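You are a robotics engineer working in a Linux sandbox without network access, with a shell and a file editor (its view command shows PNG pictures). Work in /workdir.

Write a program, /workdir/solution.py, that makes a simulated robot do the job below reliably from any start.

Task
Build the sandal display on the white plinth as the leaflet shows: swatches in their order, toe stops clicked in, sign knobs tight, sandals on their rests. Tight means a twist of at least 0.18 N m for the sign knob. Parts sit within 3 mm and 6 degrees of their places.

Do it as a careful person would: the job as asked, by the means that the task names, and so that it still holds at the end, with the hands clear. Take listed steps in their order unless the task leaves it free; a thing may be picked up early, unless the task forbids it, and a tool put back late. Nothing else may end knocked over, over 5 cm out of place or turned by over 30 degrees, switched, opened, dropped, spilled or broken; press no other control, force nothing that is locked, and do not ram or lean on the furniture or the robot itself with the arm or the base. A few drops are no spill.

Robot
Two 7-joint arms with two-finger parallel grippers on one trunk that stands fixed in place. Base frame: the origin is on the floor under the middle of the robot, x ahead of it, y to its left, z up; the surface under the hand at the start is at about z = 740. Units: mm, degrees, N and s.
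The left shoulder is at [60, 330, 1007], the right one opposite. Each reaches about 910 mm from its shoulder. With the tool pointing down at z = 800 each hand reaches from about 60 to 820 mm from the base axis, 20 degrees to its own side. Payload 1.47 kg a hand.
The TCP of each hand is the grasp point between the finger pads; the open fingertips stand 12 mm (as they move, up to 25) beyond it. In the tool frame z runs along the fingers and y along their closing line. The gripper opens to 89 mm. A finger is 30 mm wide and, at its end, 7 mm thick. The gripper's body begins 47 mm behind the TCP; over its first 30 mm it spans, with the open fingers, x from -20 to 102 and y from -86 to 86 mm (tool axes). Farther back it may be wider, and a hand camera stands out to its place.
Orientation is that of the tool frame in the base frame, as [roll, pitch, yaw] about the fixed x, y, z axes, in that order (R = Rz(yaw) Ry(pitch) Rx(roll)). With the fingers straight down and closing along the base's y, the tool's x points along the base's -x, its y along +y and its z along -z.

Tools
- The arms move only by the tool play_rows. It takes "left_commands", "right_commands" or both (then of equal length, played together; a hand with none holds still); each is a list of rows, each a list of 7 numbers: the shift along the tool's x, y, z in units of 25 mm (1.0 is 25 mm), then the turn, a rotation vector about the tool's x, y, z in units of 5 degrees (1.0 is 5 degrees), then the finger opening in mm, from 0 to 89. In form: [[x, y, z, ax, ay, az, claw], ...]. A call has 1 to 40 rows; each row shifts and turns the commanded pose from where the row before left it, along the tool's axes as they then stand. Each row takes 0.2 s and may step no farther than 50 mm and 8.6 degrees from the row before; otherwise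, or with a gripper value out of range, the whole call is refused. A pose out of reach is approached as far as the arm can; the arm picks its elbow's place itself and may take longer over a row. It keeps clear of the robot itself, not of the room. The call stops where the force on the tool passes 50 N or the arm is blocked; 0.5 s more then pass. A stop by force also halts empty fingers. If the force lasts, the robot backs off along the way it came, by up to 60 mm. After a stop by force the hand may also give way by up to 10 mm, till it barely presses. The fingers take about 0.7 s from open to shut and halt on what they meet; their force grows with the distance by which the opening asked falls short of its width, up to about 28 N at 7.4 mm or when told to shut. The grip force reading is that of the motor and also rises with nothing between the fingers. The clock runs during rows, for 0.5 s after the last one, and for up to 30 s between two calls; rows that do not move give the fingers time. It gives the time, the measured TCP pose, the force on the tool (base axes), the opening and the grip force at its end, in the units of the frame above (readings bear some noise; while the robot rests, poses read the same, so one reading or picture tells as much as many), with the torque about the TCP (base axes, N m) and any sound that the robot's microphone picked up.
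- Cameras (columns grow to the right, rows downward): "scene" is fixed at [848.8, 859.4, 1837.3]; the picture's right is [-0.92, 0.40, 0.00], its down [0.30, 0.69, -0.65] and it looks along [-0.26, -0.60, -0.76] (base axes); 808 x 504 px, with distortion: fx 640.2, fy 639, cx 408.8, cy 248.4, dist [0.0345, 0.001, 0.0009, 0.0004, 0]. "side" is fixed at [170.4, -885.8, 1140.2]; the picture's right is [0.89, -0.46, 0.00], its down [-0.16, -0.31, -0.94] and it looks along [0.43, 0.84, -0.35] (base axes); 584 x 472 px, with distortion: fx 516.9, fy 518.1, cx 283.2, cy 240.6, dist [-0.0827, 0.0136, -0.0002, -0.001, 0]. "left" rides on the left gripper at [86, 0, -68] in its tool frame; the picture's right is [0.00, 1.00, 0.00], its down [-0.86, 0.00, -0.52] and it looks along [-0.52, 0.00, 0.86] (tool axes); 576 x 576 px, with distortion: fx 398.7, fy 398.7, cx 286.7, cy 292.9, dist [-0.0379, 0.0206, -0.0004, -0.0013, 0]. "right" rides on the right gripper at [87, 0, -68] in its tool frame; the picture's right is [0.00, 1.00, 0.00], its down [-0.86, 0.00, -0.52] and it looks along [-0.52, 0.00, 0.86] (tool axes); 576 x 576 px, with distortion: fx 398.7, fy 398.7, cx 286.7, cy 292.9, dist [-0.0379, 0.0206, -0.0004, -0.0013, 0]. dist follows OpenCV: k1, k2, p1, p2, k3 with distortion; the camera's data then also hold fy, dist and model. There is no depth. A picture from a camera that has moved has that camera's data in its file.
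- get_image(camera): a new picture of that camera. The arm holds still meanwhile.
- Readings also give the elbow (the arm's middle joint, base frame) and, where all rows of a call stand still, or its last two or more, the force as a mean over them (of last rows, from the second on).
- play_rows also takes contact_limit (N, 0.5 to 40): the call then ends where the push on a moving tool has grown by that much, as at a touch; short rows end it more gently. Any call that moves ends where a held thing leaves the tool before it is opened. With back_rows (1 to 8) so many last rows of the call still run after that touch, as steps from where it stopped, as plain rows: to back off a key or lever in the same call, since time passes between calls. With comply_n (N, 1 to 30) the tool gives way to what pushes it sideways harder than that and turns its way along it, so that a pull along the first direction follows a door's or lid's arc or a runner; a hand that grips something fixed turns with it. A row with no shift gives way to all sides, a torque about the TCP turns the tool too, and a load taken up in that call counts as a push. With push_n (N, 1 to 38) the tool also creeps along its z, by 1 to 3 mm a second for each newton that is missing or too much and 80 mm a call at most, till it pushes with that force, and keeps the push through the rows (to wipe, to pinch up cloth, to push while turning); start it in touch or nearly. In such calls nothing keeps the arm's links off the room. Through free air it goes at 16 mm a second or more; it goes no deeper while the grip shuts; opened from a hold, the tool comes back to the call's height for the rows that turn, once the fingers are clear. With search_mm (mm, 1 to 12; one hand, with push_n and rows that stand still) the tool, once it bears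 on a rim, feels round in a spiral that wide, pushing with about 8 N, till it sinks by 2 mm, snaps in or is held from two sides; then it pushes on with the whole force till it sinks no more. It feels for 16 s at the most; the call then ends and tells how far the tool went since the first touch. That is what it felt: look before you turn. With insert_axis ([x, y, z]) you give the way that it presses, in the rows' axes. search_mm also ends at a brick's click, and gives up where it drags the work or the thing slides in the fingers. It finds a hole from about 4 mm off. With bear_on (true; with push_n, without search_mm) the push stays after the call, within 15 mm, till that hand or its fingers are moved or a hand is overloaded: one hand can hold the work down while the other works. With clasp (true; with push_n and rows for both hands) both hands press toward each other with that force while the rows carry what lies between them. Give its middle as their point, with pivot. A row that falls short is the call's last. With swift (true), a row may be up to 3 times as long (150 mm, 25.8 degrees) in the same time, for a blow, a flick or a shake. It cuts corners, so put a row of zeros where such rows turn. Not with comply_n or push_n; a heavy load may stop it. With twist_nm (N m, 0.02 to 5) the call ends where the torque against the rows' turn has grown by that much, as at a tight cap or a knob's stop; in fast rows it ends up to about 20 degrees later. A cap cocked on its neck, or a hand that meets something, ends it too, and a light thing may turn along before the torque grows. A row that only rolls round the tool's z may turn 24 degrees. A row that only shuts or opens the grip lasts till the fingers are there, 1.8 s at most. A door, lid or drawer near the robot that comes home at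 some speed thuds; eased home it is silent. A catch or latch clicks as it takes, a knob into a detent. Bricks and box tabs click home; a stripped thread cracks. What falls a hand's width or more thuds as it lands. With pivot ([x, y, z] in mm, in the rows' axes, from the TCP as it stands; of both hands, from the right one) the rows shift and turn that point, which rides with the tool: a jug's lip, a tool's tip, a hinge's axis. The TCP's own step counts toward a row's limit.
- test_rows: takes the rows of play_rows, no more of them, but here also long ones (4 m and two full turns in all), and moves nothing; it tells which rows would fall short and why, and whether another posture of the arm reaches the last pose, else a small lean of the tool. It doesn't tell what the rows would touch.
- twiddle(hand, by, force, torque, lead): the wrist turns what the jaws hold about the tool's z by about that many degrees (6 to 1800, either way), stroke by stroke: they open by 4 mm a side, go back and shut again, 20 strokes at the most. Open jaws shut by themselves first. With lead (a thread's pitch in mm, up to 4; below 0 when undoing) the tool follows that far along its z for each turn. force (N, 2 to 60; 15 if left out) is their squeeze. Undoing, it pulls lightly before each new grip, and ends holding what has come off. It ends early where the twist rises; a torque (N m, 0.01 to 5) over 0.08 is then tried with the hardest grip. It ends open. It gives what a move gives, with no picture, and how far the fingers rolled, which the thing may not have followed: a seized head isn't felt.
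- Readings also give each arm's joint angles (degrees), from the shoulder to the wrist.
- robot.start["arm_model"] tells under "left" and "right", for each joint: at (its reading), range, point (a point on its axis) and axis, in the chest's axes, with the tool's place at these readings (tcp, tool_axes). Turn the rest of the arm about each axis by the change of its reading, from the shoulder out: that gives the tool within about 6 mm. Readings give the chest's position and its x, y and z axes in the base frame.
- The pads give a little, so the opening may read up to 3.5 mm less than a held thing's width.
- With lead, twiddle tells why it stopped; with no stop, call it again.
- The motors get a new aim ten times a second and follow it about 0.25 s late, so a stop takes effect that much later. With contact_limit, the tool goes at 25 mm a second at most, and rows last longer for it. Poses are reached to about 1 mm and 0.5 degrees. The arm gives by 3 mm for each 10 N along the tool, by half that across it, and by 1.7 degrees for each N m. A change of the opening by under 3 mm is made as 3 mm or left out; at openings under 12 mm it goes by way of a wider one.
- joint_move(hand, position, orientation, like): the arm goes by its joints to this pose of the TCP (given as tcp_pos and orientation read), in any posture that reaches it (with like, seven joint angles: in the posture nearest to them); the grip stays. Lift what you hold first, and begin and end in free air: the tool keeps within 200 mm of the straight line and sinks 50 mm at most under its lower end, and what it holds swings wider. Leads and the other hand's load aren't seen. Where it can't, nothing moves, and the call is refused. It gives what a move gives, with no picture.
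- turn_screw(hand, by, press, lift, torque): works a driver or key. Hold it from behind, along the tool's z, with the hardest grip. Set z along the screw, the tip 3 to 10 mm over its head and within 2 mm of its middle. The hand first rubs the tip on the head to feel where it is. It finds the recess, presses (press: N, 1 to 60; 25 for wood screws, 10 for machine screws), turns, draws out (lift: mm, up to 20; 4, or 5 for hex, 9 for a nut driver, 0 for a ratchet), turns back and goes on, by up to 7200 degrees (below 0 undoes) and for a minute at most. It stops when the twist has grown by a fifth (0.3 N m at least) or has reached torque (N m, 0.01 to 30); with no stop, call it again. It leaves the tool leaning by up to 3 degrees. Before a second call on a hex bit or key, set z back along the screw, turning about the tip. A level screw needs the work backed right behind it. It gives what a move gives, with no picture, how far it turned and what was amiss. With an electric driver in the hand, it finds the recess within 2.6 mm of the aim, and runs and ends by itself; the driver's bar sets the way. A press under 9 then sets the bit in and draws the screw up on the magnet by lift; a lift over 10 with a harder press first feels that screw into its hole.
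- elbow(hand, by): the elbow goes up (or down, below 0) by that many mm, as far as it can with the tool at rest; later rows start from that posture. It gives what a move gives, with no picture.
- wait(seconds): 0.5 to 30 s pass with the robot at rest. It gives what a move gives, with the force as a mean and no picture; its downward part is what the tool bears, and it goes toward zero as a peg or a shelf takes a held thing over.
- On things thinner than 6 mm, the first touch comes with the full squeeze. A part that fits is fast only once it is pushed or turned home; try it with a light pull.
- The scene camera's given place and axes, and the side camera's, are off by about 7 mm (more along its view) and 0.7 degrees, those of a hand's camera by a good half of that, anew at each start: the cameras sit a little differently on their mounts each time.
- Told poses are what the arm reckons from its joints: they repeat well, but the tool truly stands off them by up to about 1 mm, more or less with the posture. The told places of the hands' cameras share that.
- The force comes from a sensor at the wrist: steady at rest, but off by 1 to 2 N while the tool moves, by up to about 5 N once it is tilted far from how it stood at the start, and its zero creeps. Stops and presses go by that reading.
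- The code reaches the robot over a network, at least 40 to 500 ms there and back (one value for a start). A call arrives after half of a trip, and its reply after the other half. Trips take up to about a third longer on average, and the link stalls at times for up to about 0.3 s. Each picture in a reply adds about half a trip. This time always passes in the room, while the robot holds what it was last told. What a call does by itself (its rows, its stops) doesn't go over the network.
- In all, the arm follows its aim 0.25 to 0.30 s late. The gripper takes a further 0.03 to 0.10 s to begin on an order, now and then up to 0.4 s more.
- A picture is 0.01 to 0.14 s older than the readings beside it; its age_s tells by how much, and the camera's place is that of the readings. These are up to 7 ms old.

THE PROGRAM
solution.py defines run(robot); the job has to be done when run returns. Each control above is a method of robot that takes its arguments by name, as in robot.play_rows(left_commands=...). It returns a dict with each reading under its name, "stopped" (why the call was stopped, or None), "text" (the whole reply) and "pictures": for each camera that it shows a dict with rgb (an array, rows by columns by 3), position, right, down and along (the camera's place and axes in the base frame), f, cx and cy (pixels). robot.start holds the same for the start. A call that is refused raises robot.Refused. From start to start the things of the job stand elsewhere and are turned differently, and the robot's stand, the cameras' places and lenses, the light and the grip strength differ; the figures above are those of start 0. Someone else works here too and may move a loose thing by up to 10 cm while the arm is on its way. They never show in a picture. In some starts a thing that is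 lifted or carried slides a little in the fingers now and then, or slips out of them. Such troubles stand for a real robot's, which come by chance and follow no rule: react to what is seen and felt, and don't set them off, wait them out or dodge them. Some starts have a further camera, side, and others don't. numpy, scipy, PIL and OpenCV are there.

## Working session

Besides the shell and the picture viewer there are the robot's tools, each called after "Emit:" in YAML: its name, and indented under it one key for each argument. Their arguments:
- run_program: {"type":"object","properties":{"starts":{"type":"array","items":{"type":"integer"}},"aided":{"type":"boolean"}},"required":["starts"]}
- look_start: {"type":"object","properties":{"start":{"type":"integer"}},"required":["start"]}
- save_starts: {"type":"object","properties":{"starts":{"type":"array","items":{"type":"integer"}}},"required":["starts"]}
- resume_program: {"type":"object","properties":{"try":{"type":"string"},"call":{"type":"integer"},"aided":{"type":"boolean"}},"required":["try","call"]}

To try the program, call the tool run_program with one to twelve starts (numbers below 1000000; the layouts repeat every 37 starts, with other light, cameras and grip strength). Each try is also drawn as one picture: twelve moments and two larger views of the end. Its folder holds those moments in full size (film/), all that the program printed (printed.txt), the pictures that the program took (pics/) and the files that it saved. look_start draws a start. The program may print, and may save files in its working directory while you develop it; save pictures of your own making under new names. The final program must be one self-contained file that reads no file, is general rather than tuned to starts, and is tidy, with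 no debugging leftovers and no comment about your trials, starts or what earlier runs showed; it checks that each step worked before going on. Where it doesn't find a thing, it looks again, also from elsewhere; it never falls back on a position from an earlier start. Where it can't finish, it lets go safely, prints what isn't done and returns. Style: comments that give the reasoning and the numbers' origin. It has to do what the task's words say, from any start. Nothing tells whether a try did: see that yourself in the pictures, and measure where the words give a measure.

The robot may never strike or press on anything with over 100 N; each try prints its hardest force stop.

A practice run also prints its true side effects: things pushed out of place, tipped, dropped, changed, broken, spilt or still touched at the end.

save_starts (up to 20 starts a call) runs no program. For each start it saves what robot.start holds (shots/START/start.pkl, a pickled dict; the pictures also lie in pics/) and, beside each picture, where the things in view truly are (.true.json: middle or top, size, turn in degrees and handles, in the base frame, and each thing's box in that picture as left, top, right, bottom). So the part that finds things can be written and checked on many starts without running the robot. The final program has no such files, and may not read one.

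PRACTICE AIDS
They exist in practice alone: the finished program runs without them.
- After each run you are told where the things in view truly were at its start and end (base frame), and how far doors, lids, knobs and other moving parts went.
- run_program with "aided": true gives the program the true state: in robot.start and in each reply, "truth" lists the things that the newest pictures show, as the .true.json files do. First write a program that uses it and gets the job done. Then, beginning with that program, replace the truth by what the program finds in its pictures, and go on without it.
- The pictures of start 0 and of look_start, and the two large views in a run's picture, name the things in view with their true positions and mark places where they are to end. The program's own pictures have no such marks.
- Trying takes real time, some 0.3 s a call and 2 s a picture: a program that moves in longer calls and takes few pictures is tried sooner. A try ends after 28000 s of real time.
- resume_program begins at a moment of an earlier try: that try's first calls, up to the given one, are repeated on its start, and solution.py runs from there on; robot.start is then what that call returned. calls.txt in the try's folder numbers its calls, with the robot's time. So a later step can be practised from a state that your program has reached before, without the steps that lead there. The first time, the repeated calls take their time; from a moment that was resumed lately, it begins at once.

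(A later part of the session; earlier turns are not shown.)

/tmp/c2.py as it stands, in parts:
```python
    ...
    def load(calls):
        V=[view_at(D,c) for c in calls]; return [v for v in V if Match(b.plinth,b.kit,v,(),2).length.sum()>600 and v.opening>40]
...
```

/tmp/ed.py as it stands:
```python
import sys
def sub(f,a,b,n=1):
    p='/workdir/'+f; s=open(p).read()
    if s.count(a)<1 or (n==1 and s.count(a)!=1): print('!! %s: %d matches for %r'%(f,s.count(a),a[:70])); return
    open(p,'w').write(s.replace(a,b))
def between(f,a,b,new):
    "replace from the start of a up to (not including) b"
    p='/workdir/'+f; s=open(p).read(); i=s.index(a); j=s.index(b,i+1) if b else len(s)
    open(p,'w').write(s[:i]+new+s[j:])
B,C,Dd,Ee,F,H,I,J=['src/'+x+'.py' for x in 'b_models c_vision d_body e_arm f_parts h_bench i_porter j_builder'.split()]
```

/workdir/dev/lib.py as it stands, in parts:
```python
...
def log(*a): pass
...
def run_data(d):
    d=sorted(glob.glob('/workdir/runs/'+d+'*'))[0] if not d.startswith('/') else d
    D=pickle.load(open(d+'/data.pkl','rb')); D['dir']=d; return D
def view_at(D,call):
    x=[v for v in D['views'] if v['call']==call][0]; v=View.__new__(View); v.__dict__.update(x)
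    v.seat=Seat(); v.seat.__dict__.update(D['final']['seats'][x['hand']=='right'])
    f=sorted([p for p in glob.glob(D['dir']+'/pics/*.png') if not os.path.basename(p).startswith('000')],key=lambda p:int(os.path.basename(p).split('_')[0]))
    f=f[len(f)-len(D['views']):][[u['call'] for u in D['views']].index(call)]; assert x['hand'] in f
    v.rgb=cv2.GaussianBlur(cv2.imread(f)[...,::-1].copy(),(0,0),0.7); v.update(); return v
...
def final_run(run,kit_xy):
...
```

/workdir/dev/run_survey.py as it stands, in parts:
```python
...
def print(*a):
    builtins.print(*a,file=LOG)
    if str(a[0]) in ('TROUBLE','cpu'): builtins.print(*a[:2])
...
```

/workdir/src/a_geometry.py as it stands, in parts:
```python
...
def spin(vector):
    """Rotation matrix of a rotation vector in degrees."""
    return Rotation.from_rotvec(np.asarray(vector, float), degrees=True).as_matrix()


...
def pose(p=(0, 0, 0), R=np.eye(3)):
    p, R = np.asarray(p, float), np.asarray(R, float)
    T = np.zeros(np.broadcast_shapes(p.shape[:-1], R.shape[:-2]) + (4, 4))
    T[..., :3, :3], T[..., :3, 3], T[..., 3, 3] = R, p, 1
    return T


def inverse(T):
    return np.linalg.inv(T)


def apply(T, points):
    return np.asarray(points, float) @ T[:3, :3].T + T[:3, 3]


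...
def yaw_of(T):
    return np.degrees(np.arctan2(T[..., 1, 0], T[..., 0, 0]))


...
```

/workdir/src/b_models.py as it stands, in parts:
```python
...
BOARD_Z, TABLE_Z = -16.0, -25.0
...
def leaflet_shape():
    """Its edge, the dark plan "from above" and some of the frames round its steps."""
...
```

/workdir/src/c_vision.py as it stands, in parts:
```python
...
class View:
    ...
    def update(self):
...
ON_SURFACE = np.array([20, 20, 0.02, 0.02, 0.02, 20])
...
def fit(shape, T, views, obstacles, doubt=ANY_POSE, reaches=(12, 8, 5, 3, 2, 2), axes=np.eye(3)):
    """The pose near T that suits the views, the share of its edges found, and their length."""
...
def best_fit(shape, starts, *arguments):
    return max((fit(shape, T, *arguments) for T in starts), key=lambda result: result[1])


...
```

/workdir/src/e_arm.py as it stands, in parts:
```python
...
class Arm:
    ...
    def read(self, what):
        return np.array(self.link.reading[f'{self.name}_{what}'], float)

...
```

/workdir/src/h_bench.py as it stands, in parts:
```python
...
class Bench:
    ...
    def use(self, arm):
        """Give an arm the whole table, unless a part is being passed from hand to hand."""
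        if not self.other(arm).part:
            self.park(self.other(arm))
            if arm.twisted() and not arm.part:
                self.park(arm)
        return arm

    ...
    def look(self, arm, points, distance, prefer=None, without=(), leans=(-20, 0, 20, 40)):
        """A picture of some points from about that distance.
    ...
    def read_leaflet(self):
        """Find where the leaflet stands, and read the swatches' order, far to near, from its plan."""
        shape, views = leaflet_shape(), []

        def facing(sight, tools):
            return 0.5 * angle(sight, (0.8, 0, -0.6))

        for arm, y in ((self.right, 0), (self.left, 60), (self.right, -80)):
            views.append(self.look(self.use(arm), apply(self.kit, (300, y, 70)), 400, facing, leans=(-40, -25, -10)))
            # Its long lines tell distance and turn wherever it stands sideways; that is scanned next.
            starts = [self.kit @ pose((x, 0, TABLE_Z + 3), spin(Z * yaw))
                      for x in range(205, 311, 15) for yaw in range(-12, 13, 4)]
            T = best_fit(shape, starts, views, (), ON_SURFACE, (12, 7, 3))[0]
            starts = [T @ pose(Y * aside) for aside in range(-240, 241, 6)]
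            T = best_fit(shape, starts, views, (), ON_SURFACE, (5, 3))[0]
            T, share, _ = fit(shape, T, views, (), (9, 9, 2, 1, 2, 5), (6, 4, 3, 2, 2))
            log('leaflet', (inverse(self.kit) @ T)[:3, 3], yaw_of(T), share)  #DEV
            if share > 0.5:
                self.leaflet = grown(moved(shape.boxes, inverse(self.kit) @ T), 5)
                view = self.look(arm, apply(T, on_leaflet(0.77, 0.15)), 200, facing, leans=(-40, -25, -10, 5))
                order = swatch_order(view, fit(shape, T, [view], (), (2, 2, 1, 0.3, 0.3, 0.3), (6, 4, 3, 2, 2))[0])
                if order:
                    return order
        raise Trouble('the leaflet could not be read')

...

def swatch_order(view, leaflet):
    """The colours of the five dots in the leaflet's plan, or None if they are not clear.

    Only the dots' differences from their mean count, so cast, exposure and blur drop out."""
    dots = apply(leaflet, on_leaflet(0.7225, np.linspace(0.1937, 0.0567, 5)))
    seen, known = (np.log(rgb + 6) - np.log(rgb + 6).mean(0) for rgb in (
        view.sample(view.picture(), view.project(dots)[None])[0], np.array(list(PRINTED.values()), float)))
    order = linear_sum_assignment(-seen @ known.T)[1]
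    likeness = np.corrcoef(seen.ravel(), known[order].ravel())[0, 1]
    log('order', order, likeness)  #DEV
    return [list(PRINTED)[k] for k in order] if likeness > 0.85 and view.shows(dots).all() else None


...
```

View /workdir/v/s.png

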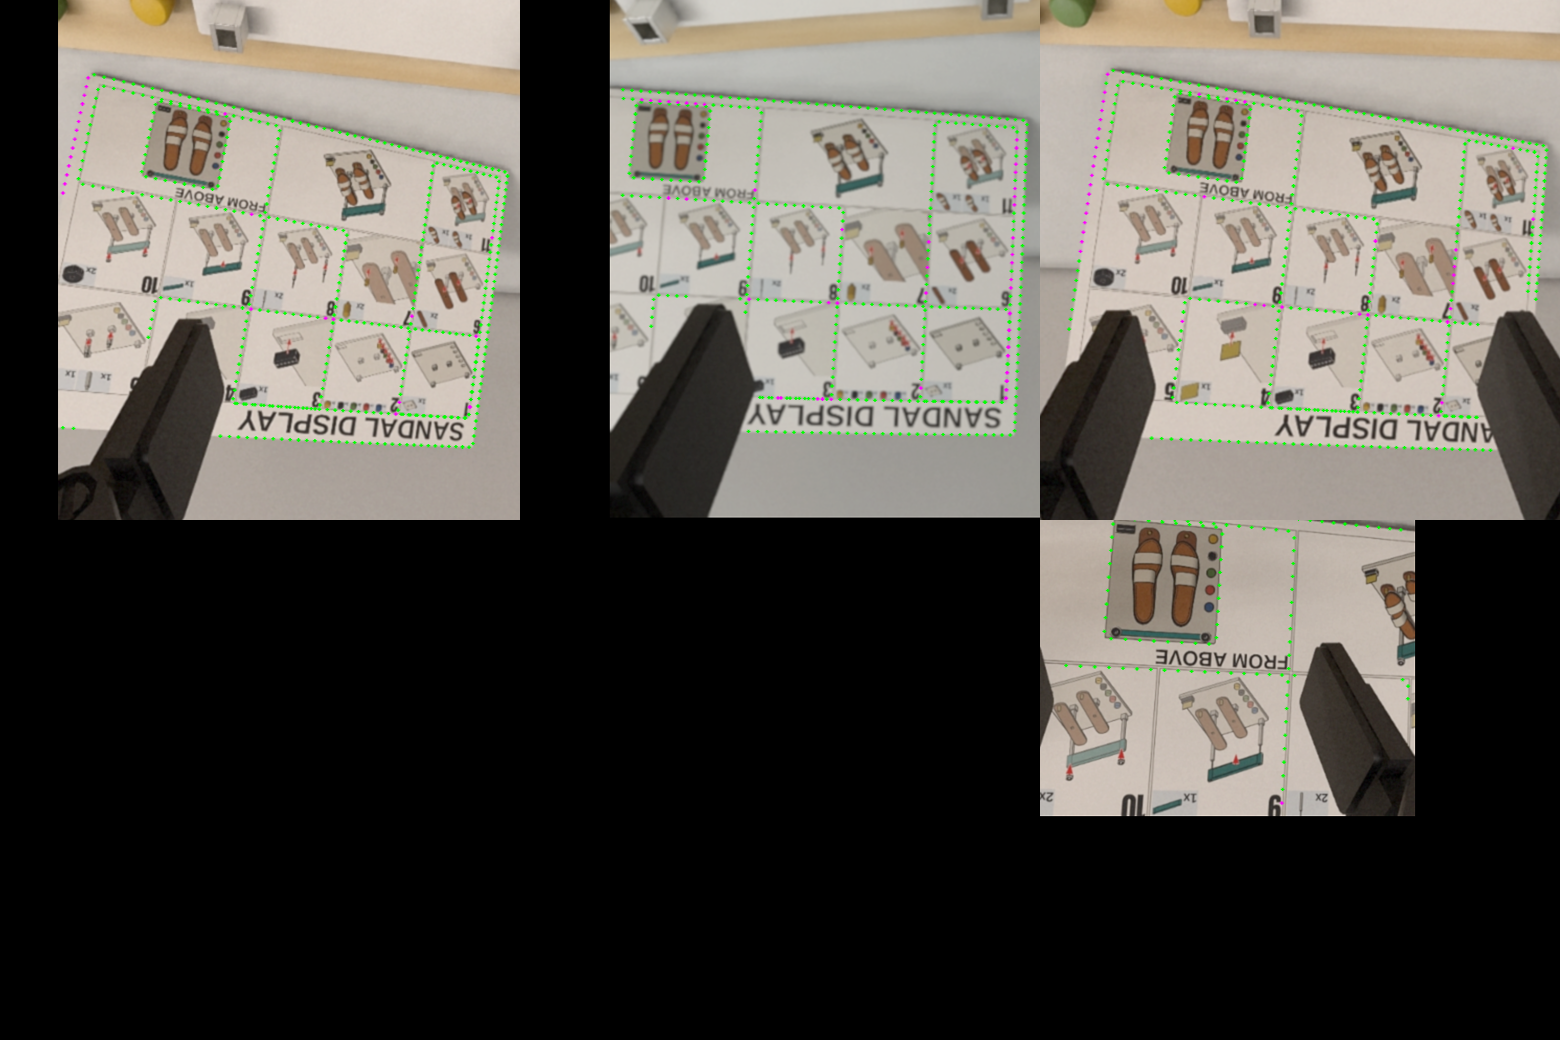

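```bash
cd /workdir && grep -n "^class Seat" -A28 src/c_vision.py; grep -n "^class View" -A62 src/c_vision.py; grep -n "^class Match" -A62 src/c_vision.py; grep -n "ON_SURFACE =" src/*.py; sed -n 95,113p runs/047_start357/calls.txt | cut -c1-200
```

```text
6:class Seat:
7-    """What is learnt about one hand: its arm's offset, its camera's true seat and colour cast."""
8-
9-    def __init__(self):
10-        self.offset, self.mount, self.white = np.zeros(3), np.eye(4), np.ones(3, np.float32)
11-
12-
13-class View:
14-    """One picture of a hand camera, with the camera's pose and the part that the fingers hide."""
15-
16-    def __init__(self, picture, told_tool, opening, seat):
17-        axes = np.array([picture[key] for key in ('right', 'down', 'along')], float).T
18-        self.told = pose(picture['position'], Rotation.from_matrix(axes).as_matrix())
19-        self.told_tool, self.opening, self.seat = told_tool, opening, seat
20-        self.focal = np.array([picture['f'], picture.get('fy', picture['f'])])
21-        self.centre = np.array([picture['cx'], picture['cy']])
22-        self.dist = np.array(picture.get('dist', np.zeros(5)), float)
23-        self.rgb = cv2.GaussianBlur(np.ascontiguousarray(picture['rgb']), (0, 0), 0.7)
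24-        self.others = np.zeros((0, 5, 3))      # the other arm, where it may be in the way
25-        self.update()
26-
27-    def update(self):
28-        self.tool = shifted(self.told_tool, self.seat.offset)
29-        self.camera = shifted(self.told, self.seat.offset) @ self.seat.mount
30-        self.eye = self.camera[:3, 3]
31-        self.maps, self.news = {}, None
32-        self.open = np.ones(self.rgb.shape[:2], np.uint8)
33-        palm = box((-24, 24), (-53, 53), (-56, -46))
34-        for points in corners(moved(grown(np.vstack([finger_boxes(self.opening), palm]), 1.0), self.tool)):
13:class View:
14-    """One picture of a hand camera, with the camera's pose and the part that the fingers hide."""
15-
16-    def __init__(self, picture, told_tool, opening, seat):
17-        axes = np.array([picture[key] for key in ('right', 'down', 'along')], float).T
18-        self.told = pose(picture['position'], Rotation.from_matrix(axes).as_matrix())
19-        self.told_tool, self.opening, self.seat = told_tool, opening, seat
20-        self.focal = np.array([picture['f'], picture.get('fy', picture['f'])])
21-        self.centre = np.array([picture['cx'], picture['cy']])
22-        self.dist = np.array(picture.get('dist', np.zeros(5)), float)
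23-        self.rgb = cv2.GaussianBlur(np.ascontiguousarray(picture['rgb']), (0, 0), 0.7)
24-        self.others = np.zeros((0, 5, 3))      # the other arm, where it may be in the way
25-        self.update()
26-
27-    def update(self):
28-        self.tool = shifted(self.told_tool, self.seat.offset)
29-        self.camera = shifted(self.told, self.seat.offset) @ self.seat.mount
30-        self.eye = self.camera[:3, 3]
31-        self.maps, self.news = {}, None
32-        self.open = np.ones(self.rgb.shape[:2], np.uint8)
33-        palm = box((-24, 24), (-53, 53), (-56, -46))
34-        for points in corners(moved(grown(np.vstack([finger_boxes(self.opening), palm]), 1.0), self.tool)):
35-            if self.local(points)[:, 2].min() > 15:
36-                cv2.fillConvexPoly(self.open, cv2.convexHull(self.project(points).round().astype(np.int32)), 0)
37-
38-    def local(self, points):
39-        return (points - self.eye) @ self.camera[:3, :3]
40-
41-    def project(self, points):
42-        q = self.local(np.asarray(points, float))
43-        xy = np.clip(q[..., :2] / np.maximum(q[..., 2:], 1.0), -3, 3)
44-        x, y = xy[..., 0], xy[..., 1]
45-        k1, k2, p1, p2, k3 = self.dist
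46-        r = np.minimum(x * x + y * y, 1.5)         # the lens model holds only inside the picture
47-        scale = 1 + r * (k1 + r * (k2 + r * k3))
48-        return self.centre + self.focal * np.stack([x * scale + 2 * p1 * x * y + p2 * (r + 2 * x * x),
49-                                                    y * scale + 2 * p2 * x * y + p1 * (r + 2 * y * y)], -1)
50-
51-    def rays(self, pixels):
52-        lens = np.array([[self.focal[0], 0, self.centre[0]], [0, self.focal[1], self.centre[1]], [0, 0, 1]])
53-        flat = cv2.undistortPoints(np.asarray(pixels, float).reshape(-1, 1, 2), lens, self.dist)[:, 0]
54-        return unit(np.c_[flat, np.ones(len(flat))] @ self.camera[:3, :3].T)
55-
56-    def sample(self, image, pixels):
57-        return cv2.remap(image, pixels.astype(np.float32), None, cv2.INTER_LINEAR, borderMode=cv2.BORDER_REPLICATE)
58-
59-    def shows(self, points, obstacles=()):
60-        """Which points lie in the picture, hidden neither by the fingers nor by the boxes."""
61-        pixels = self.project(points)
62-        ok = (self.local(points)[:, 2] > 30) & ((pixels > 4) & (pixels < np.array(self.open.shape[::-1]) - 5)).all(1)
63-        ok[ok] = self.open[pixels[ok, 1].astype(int), pixels[ok, 0].astype(int)] > 0
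64-        for boxes in (obstacles, self.others):
65-            if len(boxes) and ok.any():
66-                ok[ok] = ray_lengths(self.eye, points[ok] - self.eye, boxes) > 1
67-        return ok
68-
69-    def discounted(self, things, boxes, table, leaflet):
70-        """The same view, in which edges count little off the table, on the leaflet, and where known
71-        things (pairs of shape and pose) or the boxes account for them."""
72-        view, size = copy.copy(self), self.open.shape[::-1]
73-        rays = self.rays(np.stack(np.meshgrid(*(np.arange(2, pixels, 4) for pixels in size)), -1))
74-        to_table, to_leaflet, to_above = (ray_lengths(self.eye, rays, solid)
75-                                          for solid in (table, leaflet, grown(table, (15, 15, 50))))
158:class Match:
159-    """For each visible edge point of a model, the likeliest edge in the picture within reach."""
160-
161-    def __init__(self, shape, T, view, obstacles, reach):
162-        index, self.points, self.pixels, self.normals, length, outline = visible_edges(shape, T, view, obstacles)
163-        self.index, self.length = index, length * np.where(outline, 1.0, 0.4)
164-        if not len(index):
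165-            self.offset = self.strength = np.zeros(0)
166-            self.slope = np.zeros((0, 3))
167-            return
168-        span = int(np.ceil(reach)) + 1
169-        steps = np.arange(-span - 4, span + 5)
170-        line = self.pixels[:, None] + steps[:, None] * self.normals[:, None]
171-        beside = self.normals[:, None, ::-1] * (1.3, -1.3)
172-        rgb = sum(view.sample(view.picture(), line + k * beside) for k in (-1, 0, 1)) / 3
173-
174-        def at(values, by):
175-            return values[:, 4 + by:values.shape[1] - 4 + by]
176-
177-        step = at(rgb, 1) - at(rgb, -1)
178-        rise = np.linalg.norm(step, axis=2)
179-        # Contrast relative to the brightness there; the 25 keeps grain in the dark from counting.
180-        contrast = rise / (np.linalg.norm(at(rgb, 2) + at(rgb, -2), axis=2) / 2 + 25)
181-        score = contrast ** 2 / (contrast ** 2 + 0.07 ** 2)
182-        score[shape.hole[index]] *= step[shape.hole[index]].sum(2) > 0         # holes are darker inside
183-        for k, piece in enumerate(shape.pieces):
184-            mine = shape.piece[index] == k
185-            if piece.colour and mine.any():
186-                member = view.sample(view.colour(piece.colour), line[mine])
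187-                inside, outside = ((at(member, 2 * s) + at(member, 4 * s)) / 2 for s in (-1, 1))
188-                score[mine] *= (0.1 + 0.9 * inside) * np.where(outline[mine, None], 1 - 0.7 * outside,
189-                                                               0.1 + 0.9 * outside)
190-        if view.news is not None:
191-            score *= at(view.sample(view.news, line), 0)
192-        before, here, after = rise[:, :-2], rise[:, 1:-1], rise[:, 2:]
193-        score = score[:, 1:-1] * (here >= before) * (here > after)
194-        place = steps[5:-5] + 0.5 * (before - after) / np.minimum(before + after - 2 * here, -1e-6)
195-        best = np.arange(len(index)), (score * np.exp(-(steps[5:-5] / (reach + 1)) ** 2)).argmax(1)
196-        self.strength = score[best]
197-        self.offset = np.where(self.strength > 0, place[best], 0)
198-        # How many pixels the edge moves along its normal for each mm that the point moves.
199-        q, scaled = view.local(self.points), self.normals * view.focal
200-        slope = np.c_[scaled, -(scaled * q[:, :2]).sum(1) / q[:, 2]] / q[:, 2:]
201-        self.slope = slope @ view.camera[:3, :3].T
202-
203-    def weights(self):
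204-        """Neighbouring points err alike, so a view counts as 30 independent ones at most."""
205-        return self.strength * self.length / max(self.length.sum() / 30, 6.0)
206-
207-    def by_motion(self, about):
208-        """Pixels per mm of shift and per degree of turn about a point, in the base frame."""
209-        return np.c_[self.slope, np.radians(np.cross(self.points - about, self.slope))]
210-
211-    def support(self, only=slice(None), width=1.2):
212-        """The length, in pixels, of the model's edges that the picture bears out."""
213-        return (self.length * self.strength * np.exp(-0.5 * (self.offset / width) ** 2))[only].sum()
214-
215-
216-def robust_step(J, offsets, weights, prior, drift, scale):
217-    """Least squares that disregard stray matches, with a prior that pulls drift back to zero."""
218-    step = np.zeros(J.shape[1])
219-    for width in (2 * scale, scale, scale):
220-        w = weights / (1 + ((offsets - J @ step) / width) ** 2) ** 2
src/c_vision.py:226:ON_SURFACE = np.array([20, 20, 0.02, 0.02, 0.02, 20])
95 159.9 s test_rows
96 163.3 s play_rows
97 166.5 s play_rows
98 166.6 s get_image
99 170.4 s test_rows
100 173.0 s play_rows
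101 173.0 s get_image
102 173.2 s test_rows
103 176.2 s play_rows
104 179.2 s play_rows
105 179.2 s test_rows
106 183.3 s play_rows
107 183.3 s get_image
108 188.4 s test_rows
109 190.4 s play_rows
110 190.5 s get_image
111 190.6 s test_rows
112 194.6 s play_rows
```

```bash
cd /workdir && grep -h " leaflet \[" runs/*/log.txt | sed -E 's/.*leaflet//' | sort -u -k4 -n | awk '{print}' | column -c 200 | head -40; cat > /tmp/l357b.py <<'E'
exec(open('/workdir/dev/lib.py').read())
kit0,V=final_run('047_start357',(545,-5))
shape=leaflet_shape(); rng=np.random.default_rng(1)
for k in range(10):
    v=V(106); v.rgb=v.rgb
    v.seat=copy.copy(v.seat); v.seat.mount=v.seat.mount@pose(rng.normal(0,.3,3),spin(rng.normal(0,.05,3))); v.update(); views=[v]
    kit=kit0@pose(rng.normal(0,.4,3),spin(Z*rng.normal(0,.1)))
    starts = [kit @ pose((x, 0, TABLE_Z + 3), spin(Z * yaw)) for x in range(205, 311, 15) for yaw in range(-12, 13, 4)]
    T,s,l = best_fit(shape, starts, views, (), ON_SURFACE, (12, 7, 3))
    a=((inverse(kit)@T)[:2,3],round(yaw_of(T),1),round(s,2))
    T=best_fit(shape,[T @ pose(Y * aside) for aside in range(-240, 241, 6)],views,(),ON_SURFACE,(5,3))[0]
    T, share, l = fit(shape, T, views, (), (9, 9, 2, 1, 2, 5), (6, 4, 3, 2, 2))
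    print(a,(inverse(kit)@T)[:3,3],round(yaw_of(T),1),round(share,2),round(l))
E
python /tmp/l357b.py
```

```text
(array([260.98,   1.62]), np.float64(-10.0), np.float64(0.42)) [ 225.37 -204.67  -23.34] -10.4 0.6 2369
(array([260.65,   1.58]), np.float64(-10.1), np.float64(0.42)) [ 224.64 -204.72  -22.99] -10.4 0.6 2368
(array([259.04,   0.48]), np.float64(-9.7), np.float64(0.42)) [ 224.51 -205.89  -23.52] -10.4 0.6 2369
(array([263.26,   1.5 ]), np.float64(-10.4), np.float64(0.43)) [255.2  -46.47 -22.16] -10.6 0.75 3693
(array([259.76,   0.96]), np.float64(-9.9), np.float64(0.42)) [ 224.39 -205.35  -23.59] -10.5 0.6 2370
(array([265.28,   2.13]), np.float64(-10.1), np.float64(0.43)) [255.97 -47.45 -21.19] -10.5 0.75 3683
(array([261.36,   1.22]), np.float64(-10.0), np.float64(0.39)) [ 224.84 -205.24  -22.48] -10.3 0.6 2377
(array([264.54,   2.62]), np.float64(-10.2), np.float64(0.45)) [255.7  -46.65 -21.55] -10.6 0.74 3683
(array([260.61,   1.85]), np.float64(-10.0), np.float64(0.43)) [ 224.71 -204.43  -23.28] -10.4 0.6 2369
(array([260.88,   1.74]), np.float64(-9.9), np.float64(0.42)) [ 225.13 -204.62  -22.69] -10.2 0.6 2367bash: column: command not found
```

```bash
cd /workdir && grep -h " leaflet \[" runs/*/log.txt | sed -E 's/.*leaflet//' | tr -d '[]' | python -c "
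import sys,numpy as np
a=np.array([[float(x) for x in l.split()] for l in sys.stdin]); print(len(a),a.min(0),a.max(0))"
cat > /tmp/e.py <<'E'
exec(open('/tmp/ed.py').read())
between(H,"        for arm, y in ((self.right, 0), (self.left, 60), (self.right, -80)):","            log('leaflet'","""        for arm, y in ((self.right, 0), (self.left, 60), (self.right, -80), (self.left, 150), (self.right, -150)):
            views.append(self.look(self.use(arm), apply(self.kit, (300, y, 70)), 400, facing, leans=(-40, -25, -10)))
            T, share = find_leaflet(shape, self.kit, views[-2:])
""")
sub(H,'''def swatch_order(view, leaflet):
''','''def find_leaflet(shape, kit, views):
    """The leaflet's pose, and the share of its lines found.

    Its long lines tell distance and turn wherever it stands sideways, and that is scanned next. But they
    are double, 4 mm apart, and its frames repeat; so the pose with the greatest length of line wins."""
    def best(starts, reaches):
        fits = [fit(shape, T, views, (), ON_SURFACE, reaches) for T in starts]
        T = max(fits, key=lambda result: result[1] * result[2])[0]
        return fit(shape, T, views, (), (9, 9, 2, 1, 2, 5), (6, 4, 3, 2, 2))[:2]

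    T, share = best([kit @ pose((x, 0, TABLE_Z + 3), spin(Z * yaw))
                     for x in range(190, 326, 15) for yaw in range(-20, 21, 4)], (12, 7, 3))
    for depths in ((0, -4, 4), (0,)):
        T, share = best([T @ pose((depth, aside, 0)) for depth in depths for aside in range(-240, 241, 6)], (5, 3))
    return T, share


def swatch_order(view, leaflet):
''')
E
python /tmp/e.py; grep -n "def read_leaflet" -A22 src/h_bench.py
cat > /tmp/l357c.py <<'E'
exec(open('/workdir/dev/lib.py').read())
import time
shape=leaflet_shape(); rng=np.random.default_rng(1)
def trial(name,kit0,get,n):
    out=[]
    for k in range(n):
        v=get(); v.seat=copy.copy(v.seat); v.seat.mount=v.seat.mount@pose(rng.normal(0,.5,3),spin(rng.normal(0,.1,3))); v.update()
        kit=kit0@pose(rng.normal(0,.6,3),spin(Z*rng.normal(0,.15))); t=time.time()
        T,s=find_leaflet(shape,kit,[v]); out.append((*(inverse(kit0)@T)[:3,3],yaw_of(T),s,time.time()-t))
    out=np.array(out); print(name,np.median(out,0).round(1),'spread',np.ptp(out,axis=0).round(1),'min share',out[:,4].min().round(2),flush=True)
kit0,V=final_run('047_start357',(545,-5))
for n in (106,117,128): trial('357/%d'%n,kit0,lambda:V(n),6)
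for d in sorted(glob.glob('runs/04[0-5]_*/data.pkl'))[::2]:
    run=d.split('/')[1]; D=run_data(run)
    L=[l for l in open('runs/%s/log.txt'%run) if ' leaflet [' in l]
    if not L: continue
    call=int(L[0].split()[0]); print(L[0].strip())
    trial(run,D['states'][1]['kit'],lambda:view_at(D,call),3)
E
timeout 560 python /tmp/l357c.py
```

```text
230:    def read_leaflet(self):
231-        """Find where the leaflet stands, and read the swatches' order, far to near, from its plan."""
232-        shape, views = leaflet_shape(), []
233-
234-        def facing(sight, tools):
235-            return 0.5 * angle(sight, (0.8, 0, -0.6))
236-
237-        for arm, y in ((self.right, 0), (self.left, 60), (self.right, -80), (self.left, 150), (self.right, -150)):
238-            views.append(self.look(self.use(arm), apply(self.kit, (300, y, 70)), 400, facing, leans=(-40, -25, -10)))
239-            T, share = find_leaflet(shape, self.kit, views[-2:])
240-            log('leaflet', (inverse(self.kit) @ T)[:3, 3], yaw_of(T), share)  #DEV
241-            if share > 0.5:
242-                self.leaflet = grown(moved(shape.boxes, inverse(self.kit) @ T), 5)
243-                view = self.look(arm, apply(T, on_leaflet(0.77, 0.15)), 200, facing, leans=(-40, -25, -10, 5))
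244-                order = swatch_order(view, fit(shape, T, [view], (), (2, 2, 1, 0.3, 0.3, 0.3), (6, 4, 3, 2, 2))[0])
245-                if order:
246-                    return order
247-        raise Trouble('the leaflet could not be read')
248-
249-    def spot(self, parts, views):
250-        """Give those of the parts a pose that the views show at a place not taken by another."""
251-        offers, things = [], self.things()
252-        for shape in {part.shape for part in parts}:
357/106 [256.2 -47.7 -21.4 -10.6   0.7   3.1] spread [2.8 3.7 2.3 0.3 0.  0.4] min share 0.74
357/117 [256.6 -48.2 -21.8 -10.2   0.7   2.8] spread [1.5 1.4 1.4 0.2 0.  0.4] min share 0.69
357/128 [255.8 -47.1 -21.4 -10.5   0.7   2.9] spread [2.5 3.5 0.9 0.4 0.  0.2] min share 0.74
88  151 leaflet [246.5 -24.3 -21.6] 0.76 0.74
041_start326 [246.3 -23.9 -20.6   0.8   0.7   4.1] spread [4.2 0.5 2.5 0.2 0.  0.3] min share 0.74
89  155 leaflet [ 242.2 -127.7  -22. ] 0.47 0.64
041_start336 [ 242.4 -127.8  -21.4    0.5    0.6    4.4] spread [0.9 1.3 0.8 0.1 0.  0.1] min share 0.65
91  159 leaflet [226.5  70.4 -21.8] -4.82 0.67
041_start341 [226.9  70.5 -21.2  -4.7   0.7   4.1] spread [1.  1.7 0.8 0.1 0.  0.2] min share 0.67
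88  161 leaflet [226.6  -9.5 -21.7] -2.8 0.71
041_start343 [226.1  -9.8 -22.   -2.8   0.7   4.4] spread [2.4 1.2 0.6 0.1 0.  0.2] min share 0.71
89  150 leaflet [251.1 -66.3 -21.6] 6.71 0.73
042_start322 [251.3 -66.7 -21.1   6.7   0.7   4.3] spread [0.9 0.2 0.9 0.1 0.  0.2] min share 0.73
89  156 leaflet [ 242.1 -128.   -22. ] 0.41 0.64
042_start336 [ 242.1 -127.5  -21.6    0.5    0.6    4.3] spread [1.1 1.4 1.8 0.1 0.  0.5] min share 0.64
91  160 leaflet [226.5  70.6 -21.6] -4.88 0.66
045_start341 [226.4  70.6 -21.5  -4.9   0.7   4.3] spread [1.6 1.2 1.9 0.  0.  0.3] min share 0.66
89  152 leaflet [236.2  88.4 -21.4] -7.3 0.78
045_start346 [236.4  86.6 -21.1  -7.5   0.8   4.7] spread [1.3 1.9 2.  0.2 0.  0.3] min share 0.78
89  178 leaflet [259.1 -38.8 -21.5] 3.96 0.74
045_start351 [258.6 -38.5 -22.1   4.    0.7   4.5] spread [1.  0.5 1.1 0.  0.  0.2] min share 0.74
88  155 leaflet [248.5 -50.9 -21.7] 7.46 0.74
045_start353 [248.6 -50.3 -21.5   7.4   0.7   4.5] spread [0.4 0.8 1.1 0.  0.  0.2] min share 0.74Traceback (most recent call last):
  File "<string>", line 3, in <module>
    a=np.array([[float(x) for x in l.split()] for l in sys.stdin]); print(len(a),a.min(0),a.max(0))
ValueError: setting an array element with a sequence. The requested array has an inhomogeneous shape after 1 dimensions. The detected shape was (95,) + inhomogeneous part.
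```

```bash
cd /workdir && ls runs/047_start359; ls runs/047_start359/film; python - <<'E'
import glob,os,json,numpy as np
f=sorted(glob.glob('/workdir/runs/047_start359/pics/*.png'),key=lambda p:int(os.path.basename(p).split('_')[0]))
for i,p in enumerate(f):
    if i>len(f)-75 and i<len(f)-40:
        c=json.load(open(p[:-4]+'.json')); print(i-len(f),os.path.basename(p),np.round(np.array(c['position'])-(595,45,765)),np.round(c['along'],2),c.get('t'))
E
grep -c . runs/047_start359/calls.txt
```

```text
calls.txt
film
film.png
pics
printed.txt
solution.py
00_0s.png
01_38s.png
02_77s.png
03_132s.png
04_222s.png
05_312s.png
06_437s.png
07_605s.png
08_791s.png
09_976s.png
10_1140s.png
11_1275s.png
-74 461_left.png [ 73. 325. 153.] [-0.47 -0.01 -0.88] None
-73 468_left.png [ 93.  49. 193.] [-0.52 -0.   -0.85] None
-72 478_left.png [ 92.  50. 207.] [-0.52 -0.   -0.86] None
-71 486_right.png [  75. -323.  152.] [-0.47 -0.   -0.88] None
-70 492_right.png [ 94. -48. 222.] [-0.52 -0.   -0.86] None
-69 502_right.png [ 94. -46. 231.] [-0.52 -0.   -0.85] None
-68 508_left.png [-14. 494. 152.] [-0.13 -0.5  -0.86] None
-67 515_left.png [-116.  133.  174.] [-0.07 -0.5  -0.86] None
-66 520_left.png [-116.  131.  164.] [-0.06 -0.49 -0.87] None
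-65 522_left.png [-115.  131.  157.] [-0.06 -0.49 -0.87] None
-64 525_left.png [-119.  131.  201.] [-0.06 -0.49 -0.87] None
-63 558_left.png [ 33.  57. 362.] [-0.19 -0.03 -0.98] None
-62 564_right.png [  41. -451.  149.] [-0.45  0.26 -0.85] None
-61 575_right.png [  8.   1. 378.] [-0.02  0.   -1.  ] None
-60 580_right.png [-180.   82.  323.] [ 0.47 -0.21 -0.86] None
-59 583_right.png [-140.  -91.  363.] [ 0.01 -0.01 -1.  ] None
-58 586_right.png [-382.   19.  245.] [ 0.66 -0.3  -0.69] None
-57 590_right.png [-131.  180.  244.] [-0.   -0.72 -0.69] None
-56 601_right.png [-199. -299.  191.] [ 0.22  0.69 -0.69] None
-55 605_right.png [  28. -242.  190.] [-0.53  0.49 -0.69] None
-54 608_right.png [ 64.  -6. 190.] [-0.66 -0.29 -0.7 ] None
-53 612_right.png [-105. -320.  382.] [-0.01 -0.02 -1.  ] None
-52 615_right.png [ 26. -88. 260.] [ 0.41 -0.59 -0.69] None
-51 618_right.png [  52. -147.  324.] [-0.25 -0.45 -0.86] None
-50 622_right.png [  37. -512.  323.] [ 0.23  0.47 -0.85] None
-49 625_right.png [-231. -424.  260.] [ 0.67  0.24 -0.7 ] None
-48 628_right.png [-109.  -95.  382.] [-0.    0.02 -1.  ] None
-47 631_right.png [  40. -332.  260.] [ 0.37  0.61 -0.7 ] None
-46 634_right.png [  56. -355.  259.] [-0.27  0.67 -0.69] None
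-45 639_right.png [-102.   82.  259.] [ 0.58 -0.42 -0.7 ] None
-44 642_right.png [-244. -144.  259.] [ 0.71  0.14 -0.69] None
-43 648_left.png [-108.  337.  384.] [-0.01 -0.01 -1.  ] None
-42 652_left.png [ 31. 196. 325.] [ 0.39  0.33 -0.86] None
-41 655_left.png [ 40.  56. 260.] [-0.23  0.69 -0.69] None
736
```

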